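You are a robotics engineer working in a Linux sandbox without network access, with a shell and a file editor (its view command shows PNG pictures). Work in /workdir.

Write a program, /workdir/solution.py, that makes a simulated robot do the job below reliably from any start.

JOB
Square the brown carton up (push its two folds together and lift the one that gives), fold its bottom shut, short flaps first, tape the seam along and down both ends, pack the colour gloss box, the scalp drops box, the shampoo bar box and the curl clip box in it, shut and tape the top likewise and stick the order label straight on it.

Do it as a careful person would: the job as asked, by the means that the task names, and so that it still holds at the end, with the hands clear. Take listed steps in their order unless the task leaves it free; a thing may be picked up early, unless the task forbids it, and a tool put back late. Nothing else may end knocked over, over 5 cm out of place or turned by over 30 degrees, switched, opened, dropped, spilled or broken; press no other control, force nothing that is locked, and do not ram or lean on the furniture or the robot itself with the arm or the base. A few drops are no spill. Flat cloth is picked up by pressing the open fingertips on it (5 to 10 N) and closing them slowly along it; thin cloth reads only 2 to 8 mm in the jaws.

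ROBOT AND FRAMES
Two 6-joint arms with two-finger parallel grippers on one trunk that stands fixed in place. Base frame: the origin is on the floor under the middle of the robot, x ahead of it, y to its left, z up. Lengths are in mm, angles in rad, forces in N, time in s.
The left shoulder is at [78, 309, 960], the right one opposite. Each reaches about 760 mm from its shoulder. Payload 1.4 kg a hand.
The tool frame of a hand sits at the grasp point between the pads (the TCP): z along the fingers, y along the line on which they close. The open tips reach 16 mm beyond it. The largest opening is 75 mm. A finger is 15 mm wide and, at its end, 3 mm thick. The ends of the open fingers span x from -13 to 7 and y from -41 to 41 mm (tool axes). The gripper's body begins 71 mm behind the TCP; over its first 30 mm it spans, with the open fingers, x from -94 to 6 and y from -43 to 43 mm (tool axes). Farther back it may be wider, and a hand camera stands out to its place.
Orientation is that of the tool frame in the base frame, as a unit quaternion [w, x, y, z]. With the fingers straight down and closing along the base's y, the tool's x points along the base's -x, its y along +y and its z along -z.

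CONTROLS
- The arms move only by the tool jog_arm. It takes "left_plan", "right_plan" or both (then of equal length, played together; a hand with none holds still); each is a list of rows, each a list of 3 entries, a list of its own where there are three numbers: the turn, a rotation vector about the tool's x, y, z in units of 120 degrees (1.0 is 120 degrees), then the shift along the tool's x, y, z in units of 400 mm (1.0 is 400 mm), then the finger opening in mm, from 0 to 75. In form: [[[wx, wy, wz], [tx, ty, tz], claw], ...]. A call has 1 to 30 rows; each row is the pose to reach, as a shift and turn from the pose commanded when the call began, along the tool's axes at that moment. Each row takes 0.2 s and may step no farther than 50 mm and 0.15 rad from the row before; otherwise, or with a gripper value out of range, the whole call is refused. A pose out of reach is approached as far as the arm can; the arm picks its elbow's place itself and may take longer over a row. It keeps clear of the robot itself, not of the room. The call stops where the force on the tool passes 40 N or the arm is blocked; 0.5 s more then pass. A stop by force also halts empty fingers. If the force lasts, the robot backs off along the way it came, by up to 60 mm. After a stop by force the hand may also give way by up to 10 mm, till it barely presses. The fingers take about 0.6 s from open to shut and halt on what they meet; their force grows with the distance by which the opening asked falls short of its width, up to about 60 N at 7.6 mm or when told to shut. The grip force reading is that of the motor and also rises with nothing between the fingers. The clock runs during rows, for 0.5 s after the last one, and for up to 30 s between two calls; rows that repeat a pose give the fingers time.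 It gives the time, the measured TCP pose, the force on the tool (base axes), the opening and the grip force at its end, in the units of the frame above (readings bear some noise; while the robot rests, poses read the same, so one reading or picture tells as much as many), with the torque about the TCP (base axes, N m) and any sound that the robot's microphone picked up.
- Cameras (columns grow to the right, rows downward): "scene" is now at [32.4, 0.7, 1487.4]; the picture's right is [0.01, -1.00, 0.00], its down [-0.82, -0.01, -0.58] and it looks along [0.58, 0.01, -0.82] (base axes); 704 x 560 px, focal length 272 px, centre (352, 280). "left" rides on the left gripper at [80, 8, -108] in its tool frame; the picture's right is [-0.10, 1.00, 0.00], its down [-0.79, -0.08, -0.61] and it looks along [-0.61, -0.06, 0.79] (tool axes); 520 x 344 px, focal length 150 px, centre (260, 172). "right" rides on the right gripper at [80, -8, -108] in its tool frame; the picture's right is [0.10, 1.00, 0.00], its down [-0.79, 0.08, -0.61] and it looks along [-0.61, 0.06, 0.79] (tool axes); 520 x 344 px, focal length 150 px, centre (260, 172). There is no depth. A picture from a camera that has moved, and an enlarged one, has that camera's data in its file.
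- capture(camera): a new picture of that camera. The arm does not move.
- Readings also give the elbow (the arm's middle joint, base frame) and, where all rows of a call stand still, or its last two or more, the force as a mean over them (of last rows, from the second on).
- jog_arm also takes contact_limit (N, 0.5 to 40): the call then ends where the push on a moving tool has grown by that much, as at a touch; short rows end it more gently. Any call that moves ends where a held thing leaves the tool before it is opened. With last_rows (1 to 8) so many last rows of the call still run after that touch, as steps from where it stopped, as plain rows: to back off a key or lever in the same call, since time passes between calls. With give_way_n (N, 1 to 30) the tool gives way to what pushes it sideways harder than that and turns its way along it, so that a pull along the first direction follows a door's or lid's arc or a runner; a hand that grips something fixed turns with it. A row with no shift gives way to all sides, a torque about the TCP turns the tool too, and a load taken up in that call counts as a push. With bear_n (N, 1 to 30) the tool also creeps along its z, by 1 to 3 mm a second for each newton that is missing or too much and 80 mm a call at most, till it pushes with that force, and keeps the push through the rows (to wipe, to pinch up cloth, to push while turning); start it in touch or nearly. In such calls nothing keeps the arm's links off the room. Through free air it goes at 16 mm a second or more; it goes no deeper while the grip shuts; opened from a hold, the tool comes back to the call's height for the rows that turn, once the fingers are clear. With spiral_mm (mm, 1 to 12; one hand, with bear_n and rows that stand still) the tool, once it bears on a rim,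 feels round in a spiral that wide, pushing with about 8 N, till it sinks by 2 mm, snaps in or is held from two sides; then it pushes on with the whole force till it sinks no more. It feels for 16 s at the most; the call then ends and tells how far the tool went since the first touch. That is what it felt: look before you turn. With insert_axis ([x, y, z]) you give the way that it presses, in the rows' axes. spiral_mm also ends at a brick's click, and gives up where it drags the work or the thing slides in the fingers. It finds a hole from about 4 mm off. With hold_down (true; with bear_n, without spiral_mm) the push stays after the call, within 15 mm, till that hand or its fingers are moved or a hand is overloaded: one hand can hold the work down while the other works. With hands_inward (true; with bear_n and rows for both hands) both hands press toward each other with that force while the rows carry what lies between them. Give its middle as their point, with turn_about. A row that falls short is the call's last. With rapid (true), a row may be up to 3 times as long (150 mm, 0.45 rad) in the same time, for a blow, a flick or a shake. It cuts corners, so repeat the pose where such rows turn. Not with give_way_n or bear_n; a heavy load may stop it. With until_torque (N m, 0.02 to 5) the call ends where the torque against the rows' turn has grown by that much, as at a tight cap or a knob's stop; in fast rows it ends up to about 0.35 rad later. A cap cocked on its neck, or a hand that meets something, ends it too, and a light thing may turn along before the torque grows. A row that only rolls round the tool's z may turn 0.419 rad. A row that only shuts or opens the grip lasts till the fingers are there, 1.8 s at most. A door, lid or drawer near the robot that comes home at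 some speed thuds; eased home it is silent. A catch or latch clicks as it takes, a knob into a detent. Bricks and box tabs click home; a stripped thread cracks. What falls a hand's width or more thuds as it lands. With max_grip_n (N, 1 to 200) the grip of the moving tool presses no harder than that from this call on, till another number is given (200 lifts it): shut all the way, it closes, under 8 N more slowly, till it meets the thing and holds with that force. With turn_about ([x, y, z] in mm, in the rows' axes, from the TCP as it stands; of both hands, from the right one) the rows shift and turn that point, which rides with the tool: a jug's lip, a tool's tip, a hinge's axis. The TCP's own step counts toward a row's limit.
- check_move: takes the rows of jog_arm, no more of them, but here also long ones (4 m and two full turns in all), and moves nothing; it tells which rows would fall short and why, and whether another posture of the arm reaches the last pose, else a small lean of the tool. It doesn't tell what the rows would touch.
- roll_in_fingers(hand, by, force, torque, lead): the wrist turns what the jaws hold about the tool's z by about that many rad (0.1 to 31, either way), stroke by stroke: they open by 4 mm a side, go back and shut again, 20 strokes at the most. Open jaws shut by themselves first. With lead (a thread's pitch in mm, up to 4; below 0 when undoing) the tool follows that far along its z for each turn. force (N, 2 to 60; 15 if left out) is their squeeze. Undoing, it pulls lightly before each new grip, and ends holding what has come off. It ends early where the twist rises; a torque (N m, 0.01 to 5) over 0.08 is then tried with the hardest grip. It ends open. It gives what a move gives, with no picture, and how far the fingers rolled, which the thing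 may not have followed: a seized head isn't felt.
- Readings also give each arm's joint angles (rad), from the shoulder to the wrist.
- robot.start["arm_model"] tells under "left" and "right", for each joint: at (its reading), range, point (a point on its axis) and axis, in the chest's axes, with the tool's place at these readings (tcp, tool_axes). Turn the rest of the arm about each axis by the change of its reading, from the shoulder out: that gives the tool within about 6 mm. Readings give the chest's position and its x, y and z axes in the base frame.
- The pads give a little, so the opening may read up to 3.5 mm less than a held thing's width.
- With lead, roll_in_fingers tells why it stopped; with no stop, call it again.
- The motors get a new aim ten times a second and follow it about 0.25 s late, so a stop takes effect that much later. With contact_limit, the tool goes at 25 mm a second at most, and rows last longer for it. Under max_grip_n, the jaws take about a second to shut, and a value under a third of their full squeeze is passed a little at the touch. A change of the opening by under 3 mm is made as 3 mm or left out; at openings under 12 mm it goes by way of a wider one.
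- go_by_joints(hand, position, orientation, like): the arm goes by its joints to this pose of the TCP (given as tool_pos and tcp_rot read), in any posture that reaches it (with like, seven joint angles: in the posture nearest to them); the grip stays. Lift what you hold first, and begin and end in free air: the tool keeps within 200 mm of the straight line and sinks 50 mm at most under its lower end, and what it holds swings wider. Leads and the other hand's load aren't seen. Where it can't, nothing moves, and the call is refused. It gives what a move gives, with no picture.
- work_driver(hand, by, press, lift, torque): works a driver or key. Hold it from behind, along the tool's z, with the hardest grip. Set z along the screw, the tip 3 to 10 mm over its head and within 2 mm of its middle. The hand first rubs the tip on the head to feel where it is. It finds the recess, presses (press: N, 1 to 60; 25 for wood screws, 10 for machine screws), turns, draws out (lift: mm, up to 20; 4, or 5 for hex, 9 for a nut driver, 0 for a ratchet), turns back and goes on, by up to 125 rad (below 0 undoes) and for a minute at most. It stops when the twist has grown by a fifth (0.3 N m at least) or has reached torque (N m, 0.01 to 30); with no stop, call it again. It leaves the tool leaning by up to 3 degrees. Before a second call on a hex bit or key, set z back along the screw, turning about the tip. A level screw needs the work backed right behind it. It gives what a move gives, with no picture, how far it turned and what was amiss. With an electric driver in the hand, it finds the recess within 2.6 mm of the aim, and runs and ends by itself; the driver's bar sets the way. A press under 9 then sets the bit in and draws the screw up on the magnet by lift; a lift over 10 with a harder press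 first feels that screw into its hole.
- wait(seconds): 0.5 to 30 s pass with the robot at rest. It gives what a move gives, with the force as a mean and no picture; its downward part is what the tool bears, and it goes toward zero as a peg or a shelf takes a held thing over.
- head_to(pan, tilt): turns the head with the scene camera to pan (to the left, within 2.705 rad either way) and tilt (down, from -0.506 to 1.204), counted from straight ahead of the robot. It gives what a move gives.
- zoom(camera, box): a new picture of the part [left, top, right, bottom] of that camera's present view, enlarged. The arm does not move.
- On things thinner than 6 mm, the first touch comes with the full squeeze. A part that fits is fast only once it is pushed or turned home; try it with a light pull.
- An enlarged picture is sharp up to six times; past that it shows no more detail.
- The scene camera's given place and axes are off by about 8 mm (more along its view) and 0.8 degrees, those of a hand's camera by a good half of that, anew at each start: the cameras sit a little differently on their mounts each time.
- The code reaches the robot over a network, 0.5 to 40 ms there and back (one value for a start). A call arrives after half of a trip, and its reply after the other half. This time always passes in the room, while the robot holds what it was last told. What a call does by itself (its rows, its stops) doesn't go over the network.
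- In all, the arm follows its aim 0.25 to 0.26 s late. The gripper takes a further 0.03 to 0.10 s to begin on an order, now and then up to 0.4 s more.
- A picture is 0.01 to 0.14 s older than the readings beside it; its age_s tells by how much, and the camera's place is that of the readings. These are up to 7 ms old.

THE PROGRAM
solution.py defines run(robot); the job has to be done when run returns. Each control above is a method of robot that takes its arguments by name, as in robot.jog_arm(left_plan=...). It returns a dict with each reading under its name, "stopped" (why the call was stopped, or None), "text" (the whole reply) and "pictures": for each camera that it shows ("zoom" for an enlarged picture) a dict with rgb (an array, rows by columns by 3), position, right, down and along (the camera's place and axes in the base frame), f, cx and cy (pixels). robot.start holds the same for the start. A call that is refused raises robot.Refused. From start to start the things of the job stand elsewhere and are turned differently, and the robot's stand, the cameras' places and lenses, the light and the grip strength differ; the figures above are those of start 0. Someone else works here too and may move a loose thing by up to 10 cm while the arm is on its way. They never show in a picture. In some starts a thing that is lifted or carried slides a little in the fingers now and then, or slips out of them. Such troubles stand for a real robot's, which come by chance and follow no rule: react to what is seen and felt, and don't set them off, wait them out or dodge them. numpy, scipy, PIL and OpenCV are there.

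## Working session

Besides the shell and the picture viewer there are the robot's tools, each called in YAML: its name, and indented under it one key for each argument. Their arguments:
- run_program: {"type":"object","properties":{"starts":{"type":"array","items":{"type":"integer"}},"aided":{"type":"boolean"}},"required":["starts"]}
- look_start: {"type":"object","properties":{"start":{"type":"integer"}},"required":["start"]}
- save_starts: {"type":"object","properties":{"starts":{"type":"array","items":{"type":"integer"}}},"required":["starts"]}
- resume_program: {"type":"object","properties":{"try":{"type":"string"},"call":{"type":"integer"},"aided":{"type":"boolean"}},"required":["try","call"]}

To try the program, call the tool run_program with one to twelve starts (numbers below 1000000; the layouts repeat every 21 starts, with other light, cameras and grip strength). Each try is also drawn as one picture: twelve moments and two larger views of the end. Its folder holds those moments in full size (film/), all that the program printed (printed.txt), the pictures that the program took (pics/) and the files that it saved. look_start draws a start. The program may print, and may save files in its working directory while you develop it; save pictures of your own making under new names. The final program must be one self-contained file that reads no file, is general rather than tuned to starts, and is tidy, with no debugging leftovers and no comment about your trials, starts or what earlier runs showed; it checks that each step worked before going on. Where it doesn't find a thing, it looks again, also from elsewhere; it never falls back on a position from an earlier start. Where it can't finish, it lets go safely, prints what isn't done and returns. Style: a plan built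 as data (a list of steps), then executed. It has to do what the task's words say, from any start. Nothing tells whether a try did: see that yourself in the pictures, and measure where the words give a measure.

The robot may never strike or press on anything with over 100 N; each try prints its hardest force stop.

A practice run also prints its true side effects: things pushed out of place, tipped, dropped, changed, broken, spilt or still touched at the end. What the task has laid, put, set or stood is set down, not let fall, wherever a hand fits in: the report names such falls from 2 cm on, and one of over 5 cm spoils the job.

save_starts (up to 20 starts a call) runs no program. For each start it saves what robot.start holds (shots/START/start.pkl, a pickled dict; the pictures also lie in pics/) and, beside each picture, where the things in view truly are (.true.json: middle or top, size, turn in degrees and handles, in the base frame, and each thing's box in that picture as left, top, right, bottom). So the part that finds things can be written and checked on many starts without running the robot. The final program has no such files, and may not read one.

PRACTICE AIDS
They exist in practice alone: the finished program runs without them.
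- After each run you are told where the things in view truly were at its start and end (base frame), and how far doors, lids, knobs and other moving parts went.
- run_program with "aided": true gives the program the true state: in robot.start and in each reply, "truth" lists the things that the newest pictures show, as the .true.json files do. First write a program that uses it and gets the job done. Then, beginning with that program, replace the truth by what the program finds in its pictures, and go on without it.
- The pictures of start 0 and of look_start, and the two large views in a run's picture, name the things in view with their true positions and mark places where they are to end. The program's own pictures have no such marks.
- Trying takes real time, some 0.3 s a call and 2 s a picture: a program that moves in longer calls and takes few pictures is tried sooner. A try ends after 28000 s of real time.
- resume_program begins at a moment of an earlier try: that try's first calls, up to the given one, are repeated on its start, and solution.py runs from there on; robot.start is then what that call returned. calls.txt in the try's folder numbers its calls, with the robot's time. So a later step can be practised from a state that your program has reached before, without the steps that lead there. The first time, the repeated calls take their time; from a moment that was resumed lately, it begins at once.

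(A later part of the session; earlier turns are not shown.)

```bash
cd /workdir; cat src/30_things.py src/60_job.py src/62_survey.py
```

```text
# ---------------------------------------------------------------- the things of the job

TABLE = 740.0
LENGTH, WIDTH, HEIGHT, BOARD, FLAP = 220.0, 150.0, 96.0, 3.5, 76.0
WALLS = ("front", "right", "back", "left")
LONG, SHORT = WALLS[::2], WALLS[1::2]
BOTTOM, TOP = -1, 1
BOXES = {"colour gloss box": (36, 125, 36), "scalp drops box": (36, 100, 36), "shampoo bar box": (50, 70, 30), "curl clip box": (45, 65, 25)}
LABEL = "order label"
TRUNK = [standing(0, 0, 0, 0, (100, 100, 1550)), standing(10, 0, 832, 0, (304, 864, 29))]


@dataclass
class Carton:
    """Its axes run along the front wall from right to left, from front to back, and from bottom to top.

    The angle between its walls is 2 when it is flat; a flap's angle is 0 in line with its wall and 90 when shut.
    """
    centre: np.ndarray
    axes: np.ndarray
    angle: float = 90.0
    flaps: dict = field(default_factory=lambda: dict.fromkeys(product(WALLS, (BOTTOM, TOP)), 0.0))
    goods: dict = field(default_factory=dict)

    @property
    def shell(self):
        return Solid(self.centre, self.axes, vec(LENGTH, WIDTH, HEIGHT))

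    @property
    def along(self):
        return self.axes[:, 0]

    @property
    def yaw(self):
        return azimuth(self.along)

    def creases(self):
        """The middles of the four creases between the walls, from the front wall's left end round."""
        long, short = LENGTH * self.along, WIDTH * (sin(self.angle) * self.axes[:, 1] - cos(self.angle) * self.along)
        return [self.centre + (i * long + j * short) / 2 for i, j in ((1, -1), (-1, -1), (-1, 1), (1, 1))]

    def wall(self, name):
        """A wall, with its x along it, its y inward and its z toward the top."""
        k = WALLS.index(name)
        a, b = (self.creases() * 2)[k:k + 2]
        axes = frame(self.axes[:, 2], x=a - b)
        return Solid((a + b) / 2 - axes[:, 1] * BOARD / 2, axes, vec(norm(a - b), BOARD, HEIGHT - (0, 8)[k % 2]))

    def hinge(self, name, end):
        """The middle of a flap's crease, the way its wall runs on from there, and the way inward."""
        wall = self.wall(name)
        return wall.at(0, 0, end * wall.size[2] / 2), end * wall.axes[:, 2], wall.axes[:, 1]

    def on_flap(self, name, end, angle, radius, off=0.0):
        """A point so far from a flap's crease and so far off its outer face, with the flap at this angle."""
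        point, on, inward = self.hinge(name, end)
        return point + radius * (cos(angle) * on + sin(angle) * inward) + (BOARD / 2 + off) * (sin(angle) * on - cos(angle) * inward)

    def flap(self, name, end):
        wall, point = self.wall(name), self.hinge(name, end)[0]
        middle = self.on_flap(name, end, self.flaps[name, end], FLAP / 2, -BOARD / 2)
        return Solid(middle, frame(middle - point, x=wall.axes[:, 0]), vec(wall.size[0] - 4, BOARD, FLAP))

    def solids(self):
        return [self.wall(name) for name in WALLS] + [self.flap(*key) for key in self.flaps]

    def holds(self, thing):
        return self.axes[2, 2] > 0.9 and bool((np.abs(self.shell.local(thing).centre[:2]) < self.shell.size[:2] / 2).all())

    def floor(self):
        return min(solid.corners()[:, 2].min() for solid in self.solids())

    def put(self, xy, axes=None, **changes):
        """The same carton at rest on the table somewhere else."""
        there = replace(self, centre=vec(xy[0], xy[1], 0), axes=self.axes if axes is None else axes, **changes)
        return replace(there, centre=there.centre + (TABLE - there.floor()) * EZ)

    def placed(self, x, y, yaw, **changes):
        return self.put((x, y), rot(EZ, yaw - self.yaw) @ self.axes, **changes)

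    def folded(self, names, end, angle):
        return replace(self, flaps={**self.flaps, **{(name, end): angle for name in names}})

    def sheared(self, angle):
        """At another angle, with the front wall where it is."""
        there = replace(self, angle=angle)
        return replace(there, centre=self.centre + self.creases()[0] - there.creases()[0])


# The tape gun, in its own axes: from the handle to the roller, toward the blade's side, and up as it lies.
GUN, GUN_WEIGHT, GUN_MASS_CENTRE = "tape gun", 4.5, vec(18, -2, -2)
HANDLE, ROLL, ROLLER = vec(-50, -17.5, -4), vec(36, 10, -2), vec(141.5, -49.5, -2)
GUN_SPHERES = np.array([(u, -17.5, -2, 18) for u in range(-140, -30, 22)] + [(*(ROLL + 30 * heading(a)), 33) for a in range(0, 360, 60)]
                       + [(141.5, -49.5, n, 13) for n in (-16, 0, 16)] + [(100, -30, -18, 18), (122, -35, -14, 17), (122, -32, 12, 15)])
# ---------------------------------------------------------------- the job

PARKED = {hand: Way(vec(170, 560 * side, 1000), rot(EZ, 60 * side) @ DOWN) for hand, side in SIDE.items()}
ABOVE_THE_TABLE = standing(620, -100, TABLE, 0, (700, 760, HEIGHT + 2 * FLAP))


@dataclass
class Held:
    """A thing in a hand: where it was taken from, how it sits in the tool's axes, and its width between the fingers."""
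    name: str
    hand: str
    origin: Solid
    seat: Solid
    width: float = 20.0

    def at(self, thing, force=ZERO):
        """The waypoint that brings it to this place."""
        R = thing.axes @ self.seat.axes.T
        return Way(thing.centre - R @ self.seat.centre, R, 0.0, force, ZERO)


class Job:
    """What is known of the table, and the means to look and to move."""

    def __init__(self, robot):
        self.body = Body(robot)
        self.eyes = Eyes(self.body)
        self.things = {}
        self.carton = FLAT
        self.held = self.work_spot = self.packing_spot = self.lane = self.gun_home = self.stroked = None
        self.taped = set()

    def solids(self, *without):
        solids = TRUNK + [thing.bears(part) for name, thing in self.things.items() if name not in without for part in kind_for(name, thing).bulk]
        return solids + ([] if "carton" in without else self.carton.solids())

    def screens(self, name):
        """What may stand between a camera and this thing."""
        goods = [self.carton.shell.bears(box) for box in self.carton.goods.values()]
        return self.solids(name, "table", *((GUN, "label feeder") if name == LABEL else ()))[len(TRUNK):] + goods

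    def top(self, margin=0):
        """The table's top: from where to where it reaches in x and in y."""
        corners = self.things["table"].corners()[:, :2]
        return np.column_stack([np.sort(corners, 0)[3] + margin, np.sort(corners, 0)[4] - margin])

    def on_table(self, solids):
        """How far within the table's rim these solids lie."""
        points, (low, high) = np.vstack([solid.corners()[:, :2] for solid in solids]), self.top().T
        return min((points - low).min(), (high - points).min())

    def slipped(self):
        return self.held is not None and self.body.arms[self.held.hand].width < min(self.held.width, 3)

    def idle(self, hand):
        return not self.body.arms[hand].goal.force.any() and not (self.held and self.held.hand == hand)

    def travel(self, exact=0, shun=(), **goals):
        """Through free air; a hand that has nothing to do gets out of the way."""
        away = {h: PARKED[h] for h, arm in self.body.arms.items() if self.idle(h) and norm(arm.goal.p - PARKED[h].p) > 1}
        self.body.travel([*self.solids(), *shun], exact, **{**away, **goals})

    def park(self, *hands):
        self.body.travel(self.solids(), **{hand: PARKED[hand] for hand in hands or SIDE})

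    def aim(self, stations, options):
        """For each hand, those of its optional tool axes with which it takes its stations most easily, apart from the other hand; and the ease.

        stations(hand, axes) gives the waypoints, each among its solids.
        """
        ranked = {}
        for hand, choices in options.items():
            eases = [(least(self.body.eases(hand, stations(hand, R))), R) for R in choices]
            ranked[hand] = [(ease, R, [self.body.arms[hand].spheres_at(way)[6:] for way, _ in stations(hand, R)])
                            for ease, R in sorted(eases, key=lambda pair: pair[1][2, 2] / 20 - pair[0])[:60]]

        def checks(choice):
            yield from (ease for ease, _, _ in choice)
            for one, other in combinations(choice, 2):
                yield from (apart(a, b) / 25 for a, b in zip(one[2], other[2]))

        choice, ease = best_of([(sum(1 + R[2, 2] for _, R, _ in choice) / 40, choice) for choice in product(*ranked.values())], checks)
        log("aim", round(ease, 2), [(h[0], round(e, 2), R[:, 2].round(2).tolist(), R[:, 0].round(2).tolist()) for h, (e, R, _) in zip(ranked, choice or ())])
        return {hand: R for hand, (_, R, _) in zip(ranked, choice or ())}, ease


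def least(eases):
    """The least of some eases, 1 at most; one under 0 is bad enough."""
    low = 1.0
    for ease in eases:
        low = min(low, ease)
        if low < 0:
            break
    return low


def feasible(found, what):
    """What a search found, if it can be done at all."""
    option, ease = found
    if ease < 0.05:
        raise Failed(f"no way to {what}")
    return option


@lru_cache(maxsize=None)
def downward(most):
    """Tool axes that lean by up to so much from straight down, to all sides and at every roll."""
    leans = [(0, 0)] + [(lean, side) for lean in range(12, most + 1, 12) for side in np.linspace(0, 360, 6 + lean // 4, endpoint=False)]
    return [rot(heading(side + 90), -lean) @ rot(EZ, roll) @ DOWN for lean, side in leans for roll in range(0, 360, 30)]


def astride(across, leans=range(-60, 61, 5)):
    """Tool axes that close along this level line, at any lean."""
    return [frame(rot(across, lean) @ -EZ, y=side * across) for lean in leans for side in (1, -1)]


def view(job, hand, target, toward, distance, span, shun=()):
    """A picture of the target from a hand's camera, looking past its fingers and what they hold in about this direction."""
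    arm, other, solids = job.body.arms[hand], job.body.arms[OTHER[hand]], [*job.solids(), *shun]
    (eye, axes), other = job.eyes.mounts[hand], other.spheres_at(other.goal)
    own = np.vstack([hand_spheres(hand, round(arm.goal.grip))[:-3], arm.load.spheres])
    ranges = np.linalg.norm(own[:, :3] - eye, axis=1)
    rays = [rot(EY, up) @ rot(axes[:, 1], aside) @ axes[:, 2] for up, aside in product((0, 15, 30), (-45, -30, 0, 30, 45))]
    rays = [ray for ray in rays if (np.arccos((own[:, :3] - eye) @ ray / ranges) - np.arcsin(np.minimum(own[:, 3] / ranges, 1))).min() > 0.12]
    straight = frame(toward, x=vec(0.3, 0.2, 0.9))
    options = []
    for lean, ray, roll in product((0, 20, 40), rays, range(0, 360, 30)):
        for side in range(0, 360, 45 if lean else 360):
            R = straight @ rot(heading(side), lean) @ rot(EZ, roll) @ frame(ray, y=EY).T
            way = Way(target - R @ (eye + distance * ray), R, arm.goal.grip)
            options.append((lean / 100 + norm(arm.solve(way) - arm.q) / 8, way))

    def checks(way):
        yield from job.body.eases(hand, [(way, solids)])
        yield min(gaps(arm.spheres_at(way), solids).min() / 25, apart(arm.spheres_at(way), other) / 60)

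    job.travel(shun=shun, **{hand: feasible(best_of(options, checks), "get a good view")})
    return job.eyes.look(hand, target, span)


def clear_picture(job, solids, span, movable=tuple(SIDE)):
    """A picture of these solids from the head, with an arm parked first if it hides much of them and is free to go."""
    points = np.vstack([solid.outline()[:, :3] for solid in solids])
    whole, arms = job.eyes.placed(job.eyes.whole["scene"]), job.body.arms
    column, row = np.clip(whole.pixels(points), 0, whole.size - 1).astype(int).T
    hiding = [hand for hand in movable if whole.covered(arms[hand].spheres(arms[hand].q, arms[hand].width))[row, column].mean() > 0.12]
    if hiding:
        job.park(*hiding)
    return job.eyes.look("scene", points.mean(0), span)


def glances(job, solids, span, movable=tuple(SIDE)):
    """Pictures in which a thing should show, each with how far from its last place to seek it there:
    one close up from the head, and if the arms are free a wide one and one from each hand, high over all that may stand on the table."""
    yield clear_picture(job, solids, span, movable), 120
    if len(movable) == 2:
        middle = np.mean([solid.centre for solid in solids], 0)
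        job.park()
        yield job.eyes.look("scene", middle, span + 500), 330
        for hand in SIDE:
            with suppress(Failed):
                yield view(job, hand, middle, unit(level(middle - shoulder_of(hand))) - 1.2 * EZ, 450, 1000, [ABOVE_THE_TABLE]), 330


def find(job, name):
    thing = job.things[name]
    kind, place, others = kind_for(name, thing), place_of(thing), job.screens(name)
    for picture, reach in glances(job, kind.parts(place), 320 + max(kind.size)):
        found = kind.confirm(place, [picture], others)
        if found is None:
            found = kind.seek(round_about(place, reach), [picture], others)
        if found is not None:
            job.things[name] = kind.at(*found)
            return job.things[name]
    raise Failed(f"the {name} is not to be seen")


def seen_from(job, hand, name, thing):
    """The exact place of a thing that should lie here, as the hand over it sees it; None if it is not there."""
    kind = replace(kind_for(name, thing), foot=thing.centre[2] - thing.size[2] / 2)
    found = kind.confirm(np.r_[place_of(thing), 0], [job.eyes.look(hand, thing.centre, 2.2 * max(thing.size))], job.screens(name))
    return None if found is None else kind.at(*found)


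def scan_flap(job, carton, picture, key):
    """The carton with this flap at the angle at which its free edges lie best on the picture's; those that show on its crease tell nothing."""
    others = [solid for solid in carton.solids() if norm(solid.centre - carton.flap(*key).centre) > 1] + job.screens("carton")
    across = unit(np.cross(carton.wall(key[0]).axes[:, 0], carton.hinge(*key)[0] - picture.p))

    def support(angle):
        flaps = [carton.folded(key[:1], key[1], angle).flap(*key)]
        tracing = Tracing(picture, flaps, others, None, 12)
        free = ramp(np.abs((tracing.points(flaps) - picture.p) @ across), 5, 10)
        return free @ (tracing.scores(np.zeros(len(free))) - 0.4) - abs(angle - carton.flaps[key]) / 12

    return carton.folded(key[:1], key[1], max(range(-20, 93, 2), key=support))


def fit_carton(job, known, picture, flaps, shear):
    """The carton as the picture shows it near this guess, and how well it fits."""
    def fitted(guess, doubt):
        def carton(v):
            return guess.placed(*v[:3], angle=v[3], flaps={**guess.flaps, **dict(zip(flaps, v[4:]))})

        values = np.r_[place_of(guess), guess.angle, [guess.flaps[key] for key in flaps]]
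        found, score = fit(lambda v: carton(v).solids(), values, (5, 5, 3, shear, *[doubt] * len(flaps)), [picture], job.screens("carton"), reaches=(14, 6, 3))
        return carton(found), score

    carton, score = fitted(known, 0)
    for key in 2 * list(flaps):
        carton = scan_flap(job, carton, picture, key)
    return fitted(carton, 3) if flaps else (carton, score)


def measure(job, *guesses, flaps=(), shear=0.0, movable=tuple(SIDE)):
    """Look at the carton and note how it stands: as known, or as one of these guesses. These flaps may have moved, and its squareness by about shear."""
    for picture, reach in glances(job, job.carton.solids(), 600, movable):
        maps, twists = edge_maps(picture), range(-reach // 4, reach // 4 + 1, 4)
        moved = [guess.placed(*place_of(guess) + sweep(picture, maps, guess.solids(), job.screens("carton"), guess.centre, reach, twists))
                 for guess in (job.carton, *guesses)]
        carton, score = max((fit_carton(job, guess, picture, flaps, shear) for guess in (job.carton, *moved)), key=lambda pair: pair[1])
        if score > 0.39:
            job.carton = carton
            return carton
    raise Failed("the carton is not as it should be")


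def glimpse(job, *guesses, shear):
    """Measure the carton if enough of it shows between the hands at work."""
    with suppress(Failed):
        measure(job, *guesses, shear=shear, movable=())
    return job.carton


# ---------------------------------------------------------------- the first look round

# Joint angles that show the table from many sides and tell each joint's error from the others', well above what lies there.
POSTURES = {
    "left": [(-0.17, 1.2, 0.63, 1.24, 0.41, 0.94), (0.65, 0.6, 0.86, 1.3, 1.88, 1.24), (1.05, 0.82, 0.94, 1.23, 2.56, 1.65),
             (0.08, 0.31, 2.66, -1.27, 0.78, 1.67), (0.52, -0.03, 2.76, -1.2, 1.46, 1.48), (-0.1, 0.48, 2.34, -1.15, 0.32, -1.11),
             (0.19, 0.12, 2.8, -1.2, 0.72, -1.73), (1.13, 0.95, 1.13, 1.23, 2.78, -0.91), (1.05, 0.77, 1.2, 1.23, 2.18, -0.58),
             (0.29, 0.54, 1.44, 1.2, 1.06, -1.67)],
    "right": [(-0.62, 0.75, 1.43, 1.29, 0.66, 0.88), (-0.55, 0.41, 2.07, 1.02, 0.35, 1.37), (0.73, 0.9, 0.85, 1.14, 2.18, 0.29),
              (0.76, 0.84, 0.61, 0.91, 2.85, 1.85), (-0.04, 0.09, 2.51, -1.25, 0.61, 1.37), (0.81, -0.22, 2.81, -1.15, 2.08, 0.88),
              (0.24, -0.02, 2.81, -1.29, 2.4, -0.73), (1.11, 0.28, 2.61, -0.99, 2.8, -1.69), (0.72, 0.55, 1.76, 1.19, 2.91, -1.71),
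              (0.11, 0.36, 1.23, 1.32, 1.51, -1.21)]}
IN_FRONT = ((250, 850), (-500, 450))
UNSEEN = TRUNK + [standing(800, 0, 0, 0, (1150, 2000, 835)), standing(800, -250, 0, 0, (440, 700, 1030))]


def look_round(job):
    """Take pictures from the head and from both hands, and learn the robot's own errors from them."""
    body, eyes = job.body, job.eyes

    def shot(picture):
        arm = body.arms.get(picture.camera)
        return picture, arm and arm.reading, landmarks(picture)

    body.travel(UNSEEN, **PARKED)
    eyes.turn_head(-0.15, 0.95)
    shots = [shot(eyes.look("scene", vec(*spot), 620)) for spot in ((720, -230, 860), (560, 100, 770), (500, -420, 760))]
    for hand, postures in POSTURES.items():
        for q in postures:
            body.travel(UNSEEN, **{hand: Way(*body.arms[hand].pose(q))})
            shots.append(shot(eyes.look(hand)))
        body.travel(UNSEEN, **{hand: PARKED[hand]})
    return calibrate(eyes, shots)


def set_level(job, pictures):
    """The pictures do not tell how high the robot stands, but the height at which the things on the table then show does."""
    rises = []
    for kind in (FLAT_KIND, *(KINDS[name] for name in BOXES)):
        for place in kind.guesses(IN_FRONT, pictures[0])[:1]:
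            place, score = fit(kind.parts, np.r_[place, 0], (8, 8, 5, 8), pictures, [], kind.tint, (30, 10, 4))
            rises += [place[3]] * (score > kind.sure)
    if len(rises) < 2:
        raise Failed("the things of the job are not to be seen")
    log('rises', np.array(rises))
    drop = np.median(rises) * EZ
    job.eyes.correct({**job.eyes.mounts, "scene": (job.eyes.mounts["scene"][0] - drop @ job.eyes.whole["scene"].R, job.eyes.mounts["scene"][1])},
                     {hand: (arm.zero, arm.shift - drop) for hand, arm in job.body.arms.items()})
    return [replace(picture, p=picture.p - drop) for picture in pictures]


def survey(job):
    pictures = look_round(job)
    pictures = set_level(job, [job.eyes.look("scene")] + pictures)

    def seek(name, kind, area):
        place = kind.seek(area, pictures, [])
        if place is None:
            raise Failed(f"the {name} is not to be seen")
        return place

    def note(name, area):
        job.things[name] = KINDS[name].at(*seek(name, KINDS[name], area))

    note("table", ((500, 850), (-420, 50)))
    (near, far), (right, left) = job.top()
    note("leaflet", ((near + 300, far - 70), (right + 200, left - 200)))
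    for name in (LABEL, GUN, *BOXES):
        note(name, job.top())
    job.carton = job.carton.placed(*seek("carton", FLAT_KIND, job.top(40)))
    job.things["label feeder"] = KINDS["label feeder"].at(*job.things[LABEL].at(26, 0, 0)[:2], job.things[LABEL].yaw)
```

```bash
cd /workdir; cat src/70_carton.py src/72_flaps.py
```

```text
# ---------------------------------------------------------------- squaring and turning the carton

WORK_YAW = 105.0


class Squaring:
    """The hands' places for squaring a flat carton: the left one pins the ledge by which the lower layer's flap
    stands out, and so holds the left fold, while the right one pushes the right fold toward it and lifts it."""

    def __init__(self, flat):
        self.along = along = unit(level(flat.along))
        self.away = away = np.cross(along, EZ)
        left_fold, self.hinge = (level(crease) + TABLE * EZ for crease in flat.creases()[:2])
        self.ledge = left_fold - 115 * along - (HEIGHT / 2 + FLAP) * away
        self.pin = frame(0.75 * away - 0.4 * along - EZ, y=away)
        self.slant = frame(0.3 * away + 0.7 * along - 0.7 * EZ, x=-away)

    def pinning(self, depth, height, force=ZERO):
        return tip_at(self.ledge + depth * self.away + height * EZ, self.pin, force=force)

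    def pushing(self, angle, radius, tilt=None, push=0.0, height=0.0):
        R = self.slant if tilt is None else frame(sin(tilt) * self.along - cos(tilt) * EZ, x=-self.away)
        point = self.hinge + radius * (sin(angle) * EZ - cos(angle) * self.along) + height * EZ
        return tip_at(point, R, force=push * (self.along + EZ / 3))


def squaring_eases(job, flat):
    plan, around, loose = Squaring(flat), job.solids("carton"), job.solids("carton", "table")
    yield (plan.ledge[0] - job.top()[0, 0]) / 20
    yield from job.body.eases("right", [(way, around) for way in (plan.pushing(0, 166, 25), plan.pushing(21, 141, 45), plan.pushing(137, 110))])
    yield from job.body.eases("left", [(plan.pinning(-8, 4), around)])
    yield from (clearance(flat.sheared(angle).solids(), loose) / 10 for angle in (2, 135))


def lay_ready(job):
    """Slide the flat carton to where it can be squared and bent past square without touching anything."""
    for _ in range(4):
        start = measure(job)
        if least(squaring_eases(job, start)) > 0.55:
            return
        options = [(norm(shift[:2]) / 400 + abs(yaw - start.yaw) / 200, start.placed(*start.centre[:2] + shift, yaw))
                   for shift in grid((-60, 121, 10), (-90, 121, 10)) for yaw in range(75, 111, 5)]
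        goal, ease = best_of(options, lambda flat: squaring_eases(job, flat))
        log('lay', place_of(start), '->', place_of(goal), round(ease, 2))
        if ease < least(squaring_eases(job, start)) + 0.15:
            break
        course = [start.placed(*place_of(start) + f * (place_of(goal) - place_of(start))) for f in np.linspace(0, 1, 5)]
        drag(job, "carton", {hand: [there.shell.at(115 * side, 3, 0) for there in course] for hand, side in SIDE.items()}, 6)
        job.carton = goal
    feasible((None, least(squaring_eases(job, measure(job)))), "square the carton")


def pin_ledge(job, plan):
    body = job.body
    body.move(plan.pinning(-8, 10), exact=1)
    body.move(plan.pinning(-8, 0, -2 * EZ), hold=2, tag='table')
    table = body.left.tip[2] - TABLE
    for depth in (-8, 1, 5, 8):
        body.move(plan.pinning(depth, table + 6), exact=3)
    body.move(plan.pinning(8, table + 3, 2 * plan.away - 12 * EZ), hold=2, tag='press')


def lying_guesses(carton):
    return [carton.sheared(angle) for angle in (2, 20, 40, 60, 80, 95)]


def square_up(job):
    """Open the carton and bend it past square, so that its creases spring back to square."""
    body = job.body
    if measure(job, *lying_guesses(job.carton), shear=8).angle < 12:
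        lay_ready(job)
    start = job.carton
    if start.angle > 80:
        return
    plan = Squaring(start)
    arc = [(0, 142, 25, 2, -6), (6, 141, 25, 3), (13, 141, 32, 3), (21, 141, 45, 3),
           (30, 135, None, 3), (42, 125, None, 3), (60, 120, None, 1), (80, 120, None, 1), (100, 120, None, 1)]
    first = max((k for k, point in enumerate(arc) if point[0] < start.angle - 12), default=0)
    angle, _, tilt = arc[first][:3]
    job.travel(left=plan.pinning(-12, 35), right=plan.pushing(angle, 166 + 14 * (first > 0), tilt, height=35 * (first < 2)))
    pin_ledge(job, plan)
    if first == 0:
        body.move(right=plan.pushing(0, 166, 25, height=10), exact=1)
        body.move(right=plan.pushing(0, 166, 25, height=-6), hold=2)
    body.move(right=plan.pushing(*arc[first]), step=4, hold=2, tag='touch')
    if first < 3:
        body.move(right=[plan.pushing(*point) for point in arc[first + 1:4]], step=3, turn=2, hold=1, tag='lift')
        job.carton = start.sheared(22)
        if glimpse(job, start, shear=6).angle < 10:
            raise Failed("the fold does not lift")
    body.move(right=[plan.pushing(*point) for point in arc[max(first, 4):]], step=8, turn=3)
    body.move(right=[plan.pushing(120, 112), plan.pushing(137, 110)], step=8, hold=2, tag='over')
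    job.carton = start.sheared(88)
    body.wait(7)
    body.move(right=[plan.pushing(angle, 110) for angle in (120, 100, 80, 60)], step=12)
    body.move([plan.pinning(8, 15), plan.pinning(-35, 30)], plan.pushing(60, 150), step=15)
    if measure(job, *lying_guesses(job.carton), shear=8).angle < 80:
        raise Failed("the carton does not stay square")


def on_flap(flap, hold, grip):
    """The jaws on a flap: so far along it, slanted so much in its plane, and with the camera to this side."""
    shift, slant, side = hold
    along, normal, out = flap.axes.T
    return Way(flap.at(shift, 0, 10), frame(sin(slant) * along - cos(slant) * out, y=side * normal), grip, ZERO, ZERO)


def raising(start, x, y, yaw):
    """The poses through which the lying carton turns up over its far edge, or the standing one slides, to stand at this place."""
    axis, twist, lying, course = unit(level(start.along)), wrap(yaw - start.yaw, 180), start.axes[2, 2] > -0.9, []
    for angle, share, lift in ((0, 0, 0), (15, 0.1, 10), (30, 0.4, 14), (55, 0.8, 14), (78, 1, 12), (90, 1, -3)):
        there = start.put(start.centre[:2] + share * (vec(x, y) - start.centre[:2]), rot(EZ, share * twist) @ rot(axis, lying * angle) @ start.axes)
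        course.append(replace(there, centre=there.centre + lift * EZ))
    return [start.folded(["back"], BOTTOM, -15) if lying else start] + course[1:]


def stand_up(job):
    """Take the carton by a flap, which leaves it square, and stand it on the flaps of its top at the work spot."""
    body, start, key = job.body, measure(job, shear=3), ("back", BOTTOM)
    if start.axes[2, 2] < -0.9 and norm(start.centre[:2] - job.work_spot) < 65 and abs(wrap(start.yaw - WORK_YAW, 180)) < 20:
        return
    around, loose = job.solids("carton"), job.solids("carton", "table")
    options = []
    for dx, dy, yaw in product((0, 20, 40), (0, -20, 20, -40, 40), (WORK_YAW, 95)):
        course = raising(start, *job.work_spot + (dx, dy), yaw)
        room = min(clearance(there.solids(), loose) for there in course[2:]) / 12
        among = [(there.flap(*key), around + [s for s in there.solids() if norm(s.centre - there.flap(*key).centre) > 1]) for there in course]
        options += [((dx + abs(dy)) / 200 + (WORK_YAW - yaw) / 100 + (abs(shift) + abs(slant)) / 500, (hand, (shift, slant, side), course, room, among))
                    for hand, shift, slant, side in product(SIDE, (0, -25, 25, -50, 50), range(-60, 61, 10), (1, -1))]

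    def checks(option):
        hand, hold, _, room, among = option
        yield room
        yield from body.eases(hand, [(on_flap(flap, hold, 50 if k in (0, 5) else 4), solids) for k, (flap, solids) in enumerate(among)])

    found = best_of(options, checks)
    hand, hold, course, _, _ = feasible(found, "stand the carton up")
    log('hold', hand, hold, place_of(course[-1]), round(found[1], 2))
    arm, grasp = body.arms[hand], on_flap(course[0].flap(*key), hold, 0.0)
    round_it = replace(on_flap(start.flap(*key), hold, 50), R=grasp.R)
    job.travel(**{hand: round_it.moved(-70 * grasp.R[:, 2])})
    body.move(**{hand: round_it}, step=15, exact=1)
    body.move(**{hand: grasp}, hold=9, max_grip_n=25, tag='clamped')
    if not 1 < arm.width < 8:
        raise Failed("the flap is not in the fingers")
    body.move(**{hand: [on_flap(there.flap(*key), hold, 0.0) for there in course[1:-1]]}, step=14, turn=5, tag='led')
    body.move(**{hand: on_flap(course[-1].flap(*key), hold, 0.0)}, step=8, turn=4, exact=1, tag='set')
    body.move(**{hand: Way(grip=50.0)}, hold=2, max_grip_n=200)
    body.move(**{hand: arm.goal.moved(-55 * arm.goal.R[:, 2])}, step=20)
    job.carton = course[-1].put(course[-1].centre)
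    if measure(job, start, shear=3).axes[2, 2] > -0.9:
        raise Failed("the carton has fallen back")


def pinch_spots(carton, axis, point):
    """Spots on the two walls across this axis of the carton, in line with this point, for the hand on either side:
    each one's place and the way into its wall, in the carton's axes."""
    side, spots = np.sign(carton.axes[1, axis]), {}
    for hand in SIDE:
        wall = max(map(carton.wall, WALLS), key=lambda wall: -side * SIDE[hand] * wall.axes[:, 1] @ carton.axes[:, axis])
        inward = wall.axes[:, 1]
        spots[hand] = (point - ((point - wall.centre) @ inward + BOARD / 2) * inward - carton.centre) @ carton.axes, inward @ carton.axes
    return spots


@dataclass
class Lead:
    """The carton's way through some poses, led by a fingertip on each of two spots that push so hard and weigh on it so much."""
    course: list
    spots: dict
    force: float
    weighs: tuple = (0.0,)

    def touch(self, hand, R, k, push):
        there, (place, way) = self.course[k], self.spots[hand]
        tip = touching(there.shell.at(*place), there.axes @ way, R, push)
        return replace(tip, force=tip.force - self.weighs[min(k, len(self.weighs) - 1)] * EZ) if push > 0 else tip

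    def plan(self, job):
        """The tool axes for each hand, and the ease."""
        last, around = len(self.course) - 1, job.solids("carton")
        room = min(clearance(there.solids(), job.solids("carton", "table")) for there in self.course[last // 2:]) / 10
        if room < 0:
            return None, room
        marks = [(0, -25), (last, -25)] + [(k, 0) for k in {0, last // 3, 2 * last // 3, last}]
        among = [around + self.course[k].solids() for k, _ in marks]
        options = {h: [R for R in downward(72) if min(R[:, 2] @ there.axes @ way for there in self.course) > 0.25] for h, (_, way) in self.spots.items()}
        R, ease = job.aim(lambda h, axes: [(self.touch(h, axes, *mark), solids) for mark, solids in zip(marks, among)], options)
        return R, min(ease, room)

    def run(self, job):
        body, last, R = job.body, len(self.course) - 1, feasible(self.plan(job), "lead the carton")

        def both(stations, push):
            return {h: [self.touch(h, R[h], k, push) for k in stations] for h in SIDE}

        job.travel(**{h: self.touch(h, R[h], 0, -25) for h in SIDE})
        body.move(**both([0], -7), exact=2, tag='near')
        body.move(**both([0], self.force), step=4, hold=1)
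        for k in range(1, last + 1, 3):
            body.move(**both(range(k, min(k + 3, last + 1)), self.force), step=10, hold=1)
        body.move(**both([last], 0), step=4)
        body.move(**both([last], -25), step=8)
        job.carton = self.course[-1]


def shoving(start, xy, twist, axis):
    course = [start.placed(*start.centre[:2] + f * (xy - start.centre[:2]), start.yaw + f * twist)
              for f in np.linspace(0, 1, 4 + int(abs(twist) / 12))]
    return Lead(course, pinch_spots(start, axis, start.centre + 22 * EZ), 4 + len(start.goods) / 4)


def bring(job, xy, yaw, slack=20):
    """Slide and turn the carton to this place, a stroke at a time, each by a pair of walls that face the hands."""
    for _ in range(8):
        start = job.carton
        turn = (yaw - start.yaw + 100) % 360 - 100
        if abs(turn) < slack / 3 and norm(xy - start.centre[:2]) < slack:
            return
        options = []
        for axis in (0, 1):
            line = azimuth(start.axes[:, axis]) % 180
            if abs(start.axes[2, axis]) < 0.1 and 25 < line < 155:
                twists = {float(np.clip(turn, min(limit - line, 0), max(180 - limit - line, 0))) for limit in (32, 42, 52, 62)}
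                options += [(abs(turn - twist) / 100 + abs(line + twist / 2 - 90) / 1000, shoving(start, xy, twist, axis)) for twist in twists
                            if abs(twist) > 10 or twist == turn]
        feasible(best_of(options, lambda lead: [lead.plan(job)[1]], 0.6), "turn the carton").run(job)
        measure(job, shear=1)
    raise Failed("the carton does not get to its place")


def seam_way(carton):
    """Along the carton, toward the robot's left."""
    return unit(level(carton.along)) * np.sign(carton.along[1])


def nearest_yaw(carton, yaw):
    return carton.yaw + wrap(yaw - carton.yaw, 180)


def tipping(start):
    """The carton tips away from the robot onto its next face, held by its end walls near their upper far corner."""
    axis = seam_way(start)
    away = np.cross(axis, EZ)

    def extent(carton):
        spread = np.vstack([solid.corners() for solid in carton.solids()])
        return (spread @ away).max(), spread[spread[:, 2] < TABLE + 1.5] @ away

    far, course = extent(start)[0], []
    for angle in (0, 6, 14, 24, 34, 45, 57, 70, 82, 90):
        there = start.put(start.centre[:2], rot(axis, angle) @ start.axes)
        out, feet = extent(there)
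        shift = min(far - (feet.max() if angle < 90 else feet.min()), far + 100 - out)
        course.append(replace(there, centre=there.centre + shift * away))
    corner = max(start.wall("left").corners(), key=lambda point: point @ (away + EZ))
    return Lead(course, pinch_spots(start, 0, corner - 16 * (away + EZ)), 5, (0, 1.5, 1.5, 1.5, 1, 0.5))


def turn_upright(job):
    """Tip the carton over twice, each time from a place with room behind it."""
    for _ in range(4):
        start = measure(job)
        if start.axes[2, 2] > 0.9:
            return
        near = job.top()[0, 0] + 62
        places = [start.placed(x, job.work_spot[1] + dy, nearest_yaw(start, yaw)) for x, dy, yaw in product((max(near, 370), near), (0, -40, 40, -80), (90, 100))]
        options = [(0.1 + 0.01 * k, there) for k, there in enumerate(places)] + [(0, start)]
        there = feasible(best_of(options, lambda there: [tipping(there).plan(job)[1]], 0.6), "tip the carton over")
        bring(job, there.centre[:2], there.yaw, 15)
        before = job.carton
        tipping(before).run(job)
        measure(job, before)
    raise Failed("the carton does not tip over")


# ---------------------------------------------------------------- folding flaps

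FACING = dict(zip(WALLS, WALLS[2:] + WALLS[:2]))
SPRINGS_BACK_TO = 0.6


@dataclass
class Touch:
    """Fingertips on the outer face of a flap at some angle, so far from its crease and from its middle; a radius under 0 is on the wall.

    They push so hard; a push under 0 is a gap of so many mm. A firm touch presses the flap on the goods and is not to move it.
    """
    key: tuple
    angle: float
    push: float
    radius: float
    aside: float = 0.0
    firm: bool = False

    def on(self, carton, R, **changes):
        touch = replace(self, **changes)
        face, off = (carton.on_flap(*self.key, touch.angle, self.radius, gap) for gap in (0, 1))
        return touching(face + self.aside * carton.wall(self.key[0]).axes[:, 0], face - off, R, touch.push)


def bending(carton, key, angles, aside=0.0):
    """The touches that bend a flap on from where it rests through these angles, or till it lies on the goods."""
    rest, limit = carton.flaps[key], free_swing(carton, key)
    return [Touch(key, max(angle, rest), 4 * np.clip((angle - rest) / 14, 0, 1), 52, aside) if angle <= limit else Touch(key, limit, 10, 52, firm=True)
            for angle in angles]


def propping(touches):
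    """The touches on the facing wall that take up the level push of these."""
    return [Touch((FACING[touch.key[0]], touch.key[1]), 0, max(touch.push * cos(touch.angle), 0.5), -14) for touch in touches]


def holding(carton, short, long, angles, nearer, force):
    """Both hands' touches where one first presses a short flap down on the goods, out of the way of the long flap that the other then bends.

    That one pushes so much nearer to it than the middle, or the carton would turn about the pressing finger.
    """
    pressed, turned_down = carton.wall(short[0]).axes, carton.wall(long[0]).axes
    touches = bending(carton, long, angles, -nearer * np.sign(pressed[:, 1] @ turned_down[:, 0]))
    swing, aside = free_swing(carton, short), 30 * np.sign(turned_down[:, 1] @ pressed[:, 0])
    presses = [Touch(short, angle, push, 45, aside, True)
               for angle, push in zip(np.linspace(SPRINGS_BACK_TO * swing - 6, swing + 6, 6), (0, 1, 3, 4, 8, force))]
    return [replace(touches[0], push=-7)] * len(presses) + touches, presses + presses[-1:] * len(touches)


def stages(first, last):
    return [*np.arange(first, last, 9), last, last]


def free_swing(carton, key):
    """How far a flap can be bent before it meets the goods, up to as far as it needs."""
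    goods = [carton.shell.bears(box) for box in carton.goods.values()]
    return next((angle - 2 for angle in range(92, 149, 2) if goods and clearance([carton.folded(key[:1], key[1], angle).flap(*key)], goods) < 0), 148)


def bent(carton, touches, k, share=1.0):
    """The carton with the flaps as both hands' touches have them at this stage."""
    angles = {course[k].key: course[k].angle for course in touches.values() if course[k].radius > 0}
    return replace(carton, flaps={**carton.flaps, **{key: max(share * angle, carton.flaps[key]) for key, angle in angles.items()}})


def plan_folding(job, touches):
    """The tool axes with which the hands go through these touches; and the ease."""
    carton, last = job.carton, len(touches["left"]) - 1
    marks = [(0, -22)] + [(k, 0) for k in (last // 3, 2 * last // 3, last - 2)]
    among = [job.solids("carton") + bent(carton, touches, k).solids() for k, _ in marks]
    return job.aim(lambda h, axes: [(touches[h][k].on(carton, axes, push=push), solids) for (k, push), solids in zip(marks, among)],
                   dict.fromkeys(SIDE, downward(60)))


def work_through(job, touches, R):
    """Lead the hands from stage to stage, and give the last one reached.

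    What a crease takes is not known, and a finger that went on without its flap would slide down it: so at each stage they push harder till it follows.
    """
    body, effort, offsets = job.body, 1.0, dict.fromkeys(SIDE, ZERO)
    for k in range(1, len(touches["left"])):
        stage = {h: course[k] for h, course in touches.items()}
        working = [h for h, touch in stage.items() if touch.push > 0 and not touch.firm]
        for _ in range(10):
            ways = {h: touch.on(job.carton, R[h], push=touch.push * (effort if h in working else 1)) for h, touch in stage.items()}
            if not body.move(**{h: way.moved(offsets[h]) for h, way in ways.items()}, step=5, hold=1):
                raise Failed("a hand has run into something")
            misses, pushes = {h: way.p - body.arms[h].p for h, way in ways.items()}, {h: way.force / max(norm(way.force), 1e-6) for h, way in ways.items()}
            lag = sum(misses[h] @ pushes[h] for h in working)
            for h in SIDE:
                offset = offsets[h] + 0.7 * (misses[h] - pushes[h] * (lag / len(working) if h in working else misses[h] @ pushes[h]))
                offsets[h] = offset * min(1, 20 / max(norm(offset), 1))
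            log(f'  trace {k} f={effort:.1f} lag={lag:.0f}', *[f"{h[0]} a={stage[h].angle:.0f} e={-misses[h].round()} o={offsets[h].round()}" for h in SIDE])
            effort = float(np.clip(effort + lag / 25, 0.5, 3.5))
            if lag < 6:
                break
        else:
            break
    return k


def fold(job, pairs):
    """Go through the easiest of these pairs of touches, each with its cost, whose pushes balance; and hold on till the creases have set."""
    body, carton = job.body, job.carton
    choices = [(cost, dict(zip(SIDE, order))) for cost, pair in pairs for order in (pair, pair[::-1])]
    choices = [(cost, touches) for cost, touches in choices if np.subtract(*(touches[h][0].on(carton, DOWN).p[1] for h in SIDE)) > -90]
    touches = feasible(best_of(choices, lambda touches: [plan_folding(job, touches)[1]]), "fold the flaps")
    R = plan_folding(job, touches)[0]
    log('fold', {h: (course[-1].key, course[-1].aside) for h, course in touches.items()})

    def at(k, push, share=1.0):
        return {h: course[k].on(carton, R[h], angle=share * course[k].angle, push=push) for h, course in touches.items()}

    job.travel(exact=1, **at(0, -22))
    body.move(**at(0, -7), exact=2, tag='near')
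    last = work_through(job, touches, R)
    body.wait(5)
    for push, share in ((0, 0.83), (0, 0.66), (0, 0.5), (-16, 0.45)):
        body.move(**at(last, push, share), step=10)
    job.carton = bent(carton, touches, last, SPRINGS_BACK_TO)


def flap_angles(job, names, end, *guesses):
    """Measure these flaps, which may also stand at any of these angles; the head cannot tell a short flap's angle finely."""
    job.park()
    carton = job.carton
    shapes = [replace(carton, flaps={**carton.flaps, **{(name, end): angle for name, angle in zip(names, angles) if angle is not None}})
              for angles in product((None, *guesses), repeat=len(names))]
    carton = measure(job, *shapes[1:], flaps=[(name, end) for name in LONG], shear=2)
    return [carton.flaps[name, end] for name in names]


def fold_short(job, end):
    """A flap springs back by two fifths, so the short ones are bent well past shut: else the long ones would catch on their corners."""
    if end == BOTTOM:
        stand_up(job)
    else:
        bring(job, job.work_spot, nearest_yaw(measure(job), WORK_YAW), 30)
    fold(job, [(0, [bending(job.carton, (name, end), stages(0, 148)) for name in SHORT])])
    if min(flap_angles(job, SHORT, end, 0)) < 45:
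        raise Failed("the short flaps do not stay down")


def fold_long(job, end):
    """One after the other, while the other hand props the facing wall, or holds down a short flap till a long one keeps it down."""
    risen = [name for name in SHORT if free_swing(job.carton, (name, end)) < 135]
    for force in (15, 20, 25, 25, 25):
        courses = {(name, end): stages(angle, 90) for name, angle in zip(LONG, flap_angles(job, LONG, end, 10)) if angle < 42}
        if not courses:
            return
        if end == TOP:
            bring(job, job.work_spot, nearest_yaw(job.carton, WORK_YAW), 36)
        if risen and len(courses) == 2:
            fold(job, [((50 - nearer) / 80, holding(job.carton, (risen[0], end), *course, nearer, force)) for course in courses.items() for nearer in (50, 35, 20)])
        else:
            fold(job, [(0, (touches, propping(touches))) for touches in (bending(job.carton, *course) for course in courses.items())])
        job.carton = job.carton.folded(risen, end, 86)
    raise Failed("the long flaps do not fold")


def on_seam(carton, along, above=0.0, aside=0.0):
    """A point on the upper end of the standing carton, so far from its middle toward the robot's left and away from it."""
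    d = seam_way(carton)
    return carton.centre + along * d + aside * np.cross(d, EZ) + ((HEIGHT + BOARD) / 2 + above) * EZ


def hold_shut(job, end, force=14):
    """Press the long flaps down with the left hand's fingers astride the seam, and keep them so."""
    body, carton = job.body, job.carton
    shut = carton.folded(WALLS, end, 90)
    among = job.solids("carton") + shut.solids()
    R = feasible(job.aim(lambda _, axes: [(tip_at(on_seam(carton, 65, above), axes, 44), among) for above in (0, 60)],
                         {"left": astride(np.cross(seam_way(carton), EZ))}), "hold the flaps")["left"]
    job.travel(exact=1, left=tip_at(on_seam(carton, 65, 62), R, 50))
    body.move(left=[tip_at(on_seam(carton, 65, above), R, grip, -share * force * EZ) for above, grip, share in ((38, 50, 0), (15, 44, 0.7), (1, 40, 1))],
              step=6, hold=2, tag='shut')
    job.carton = shut
    if body.left.tip[2] - on_seam(carton, 65)[2] > 12:
        raise Failed("the long flaps do not shut")
    glimpse(job, shear=1)
```

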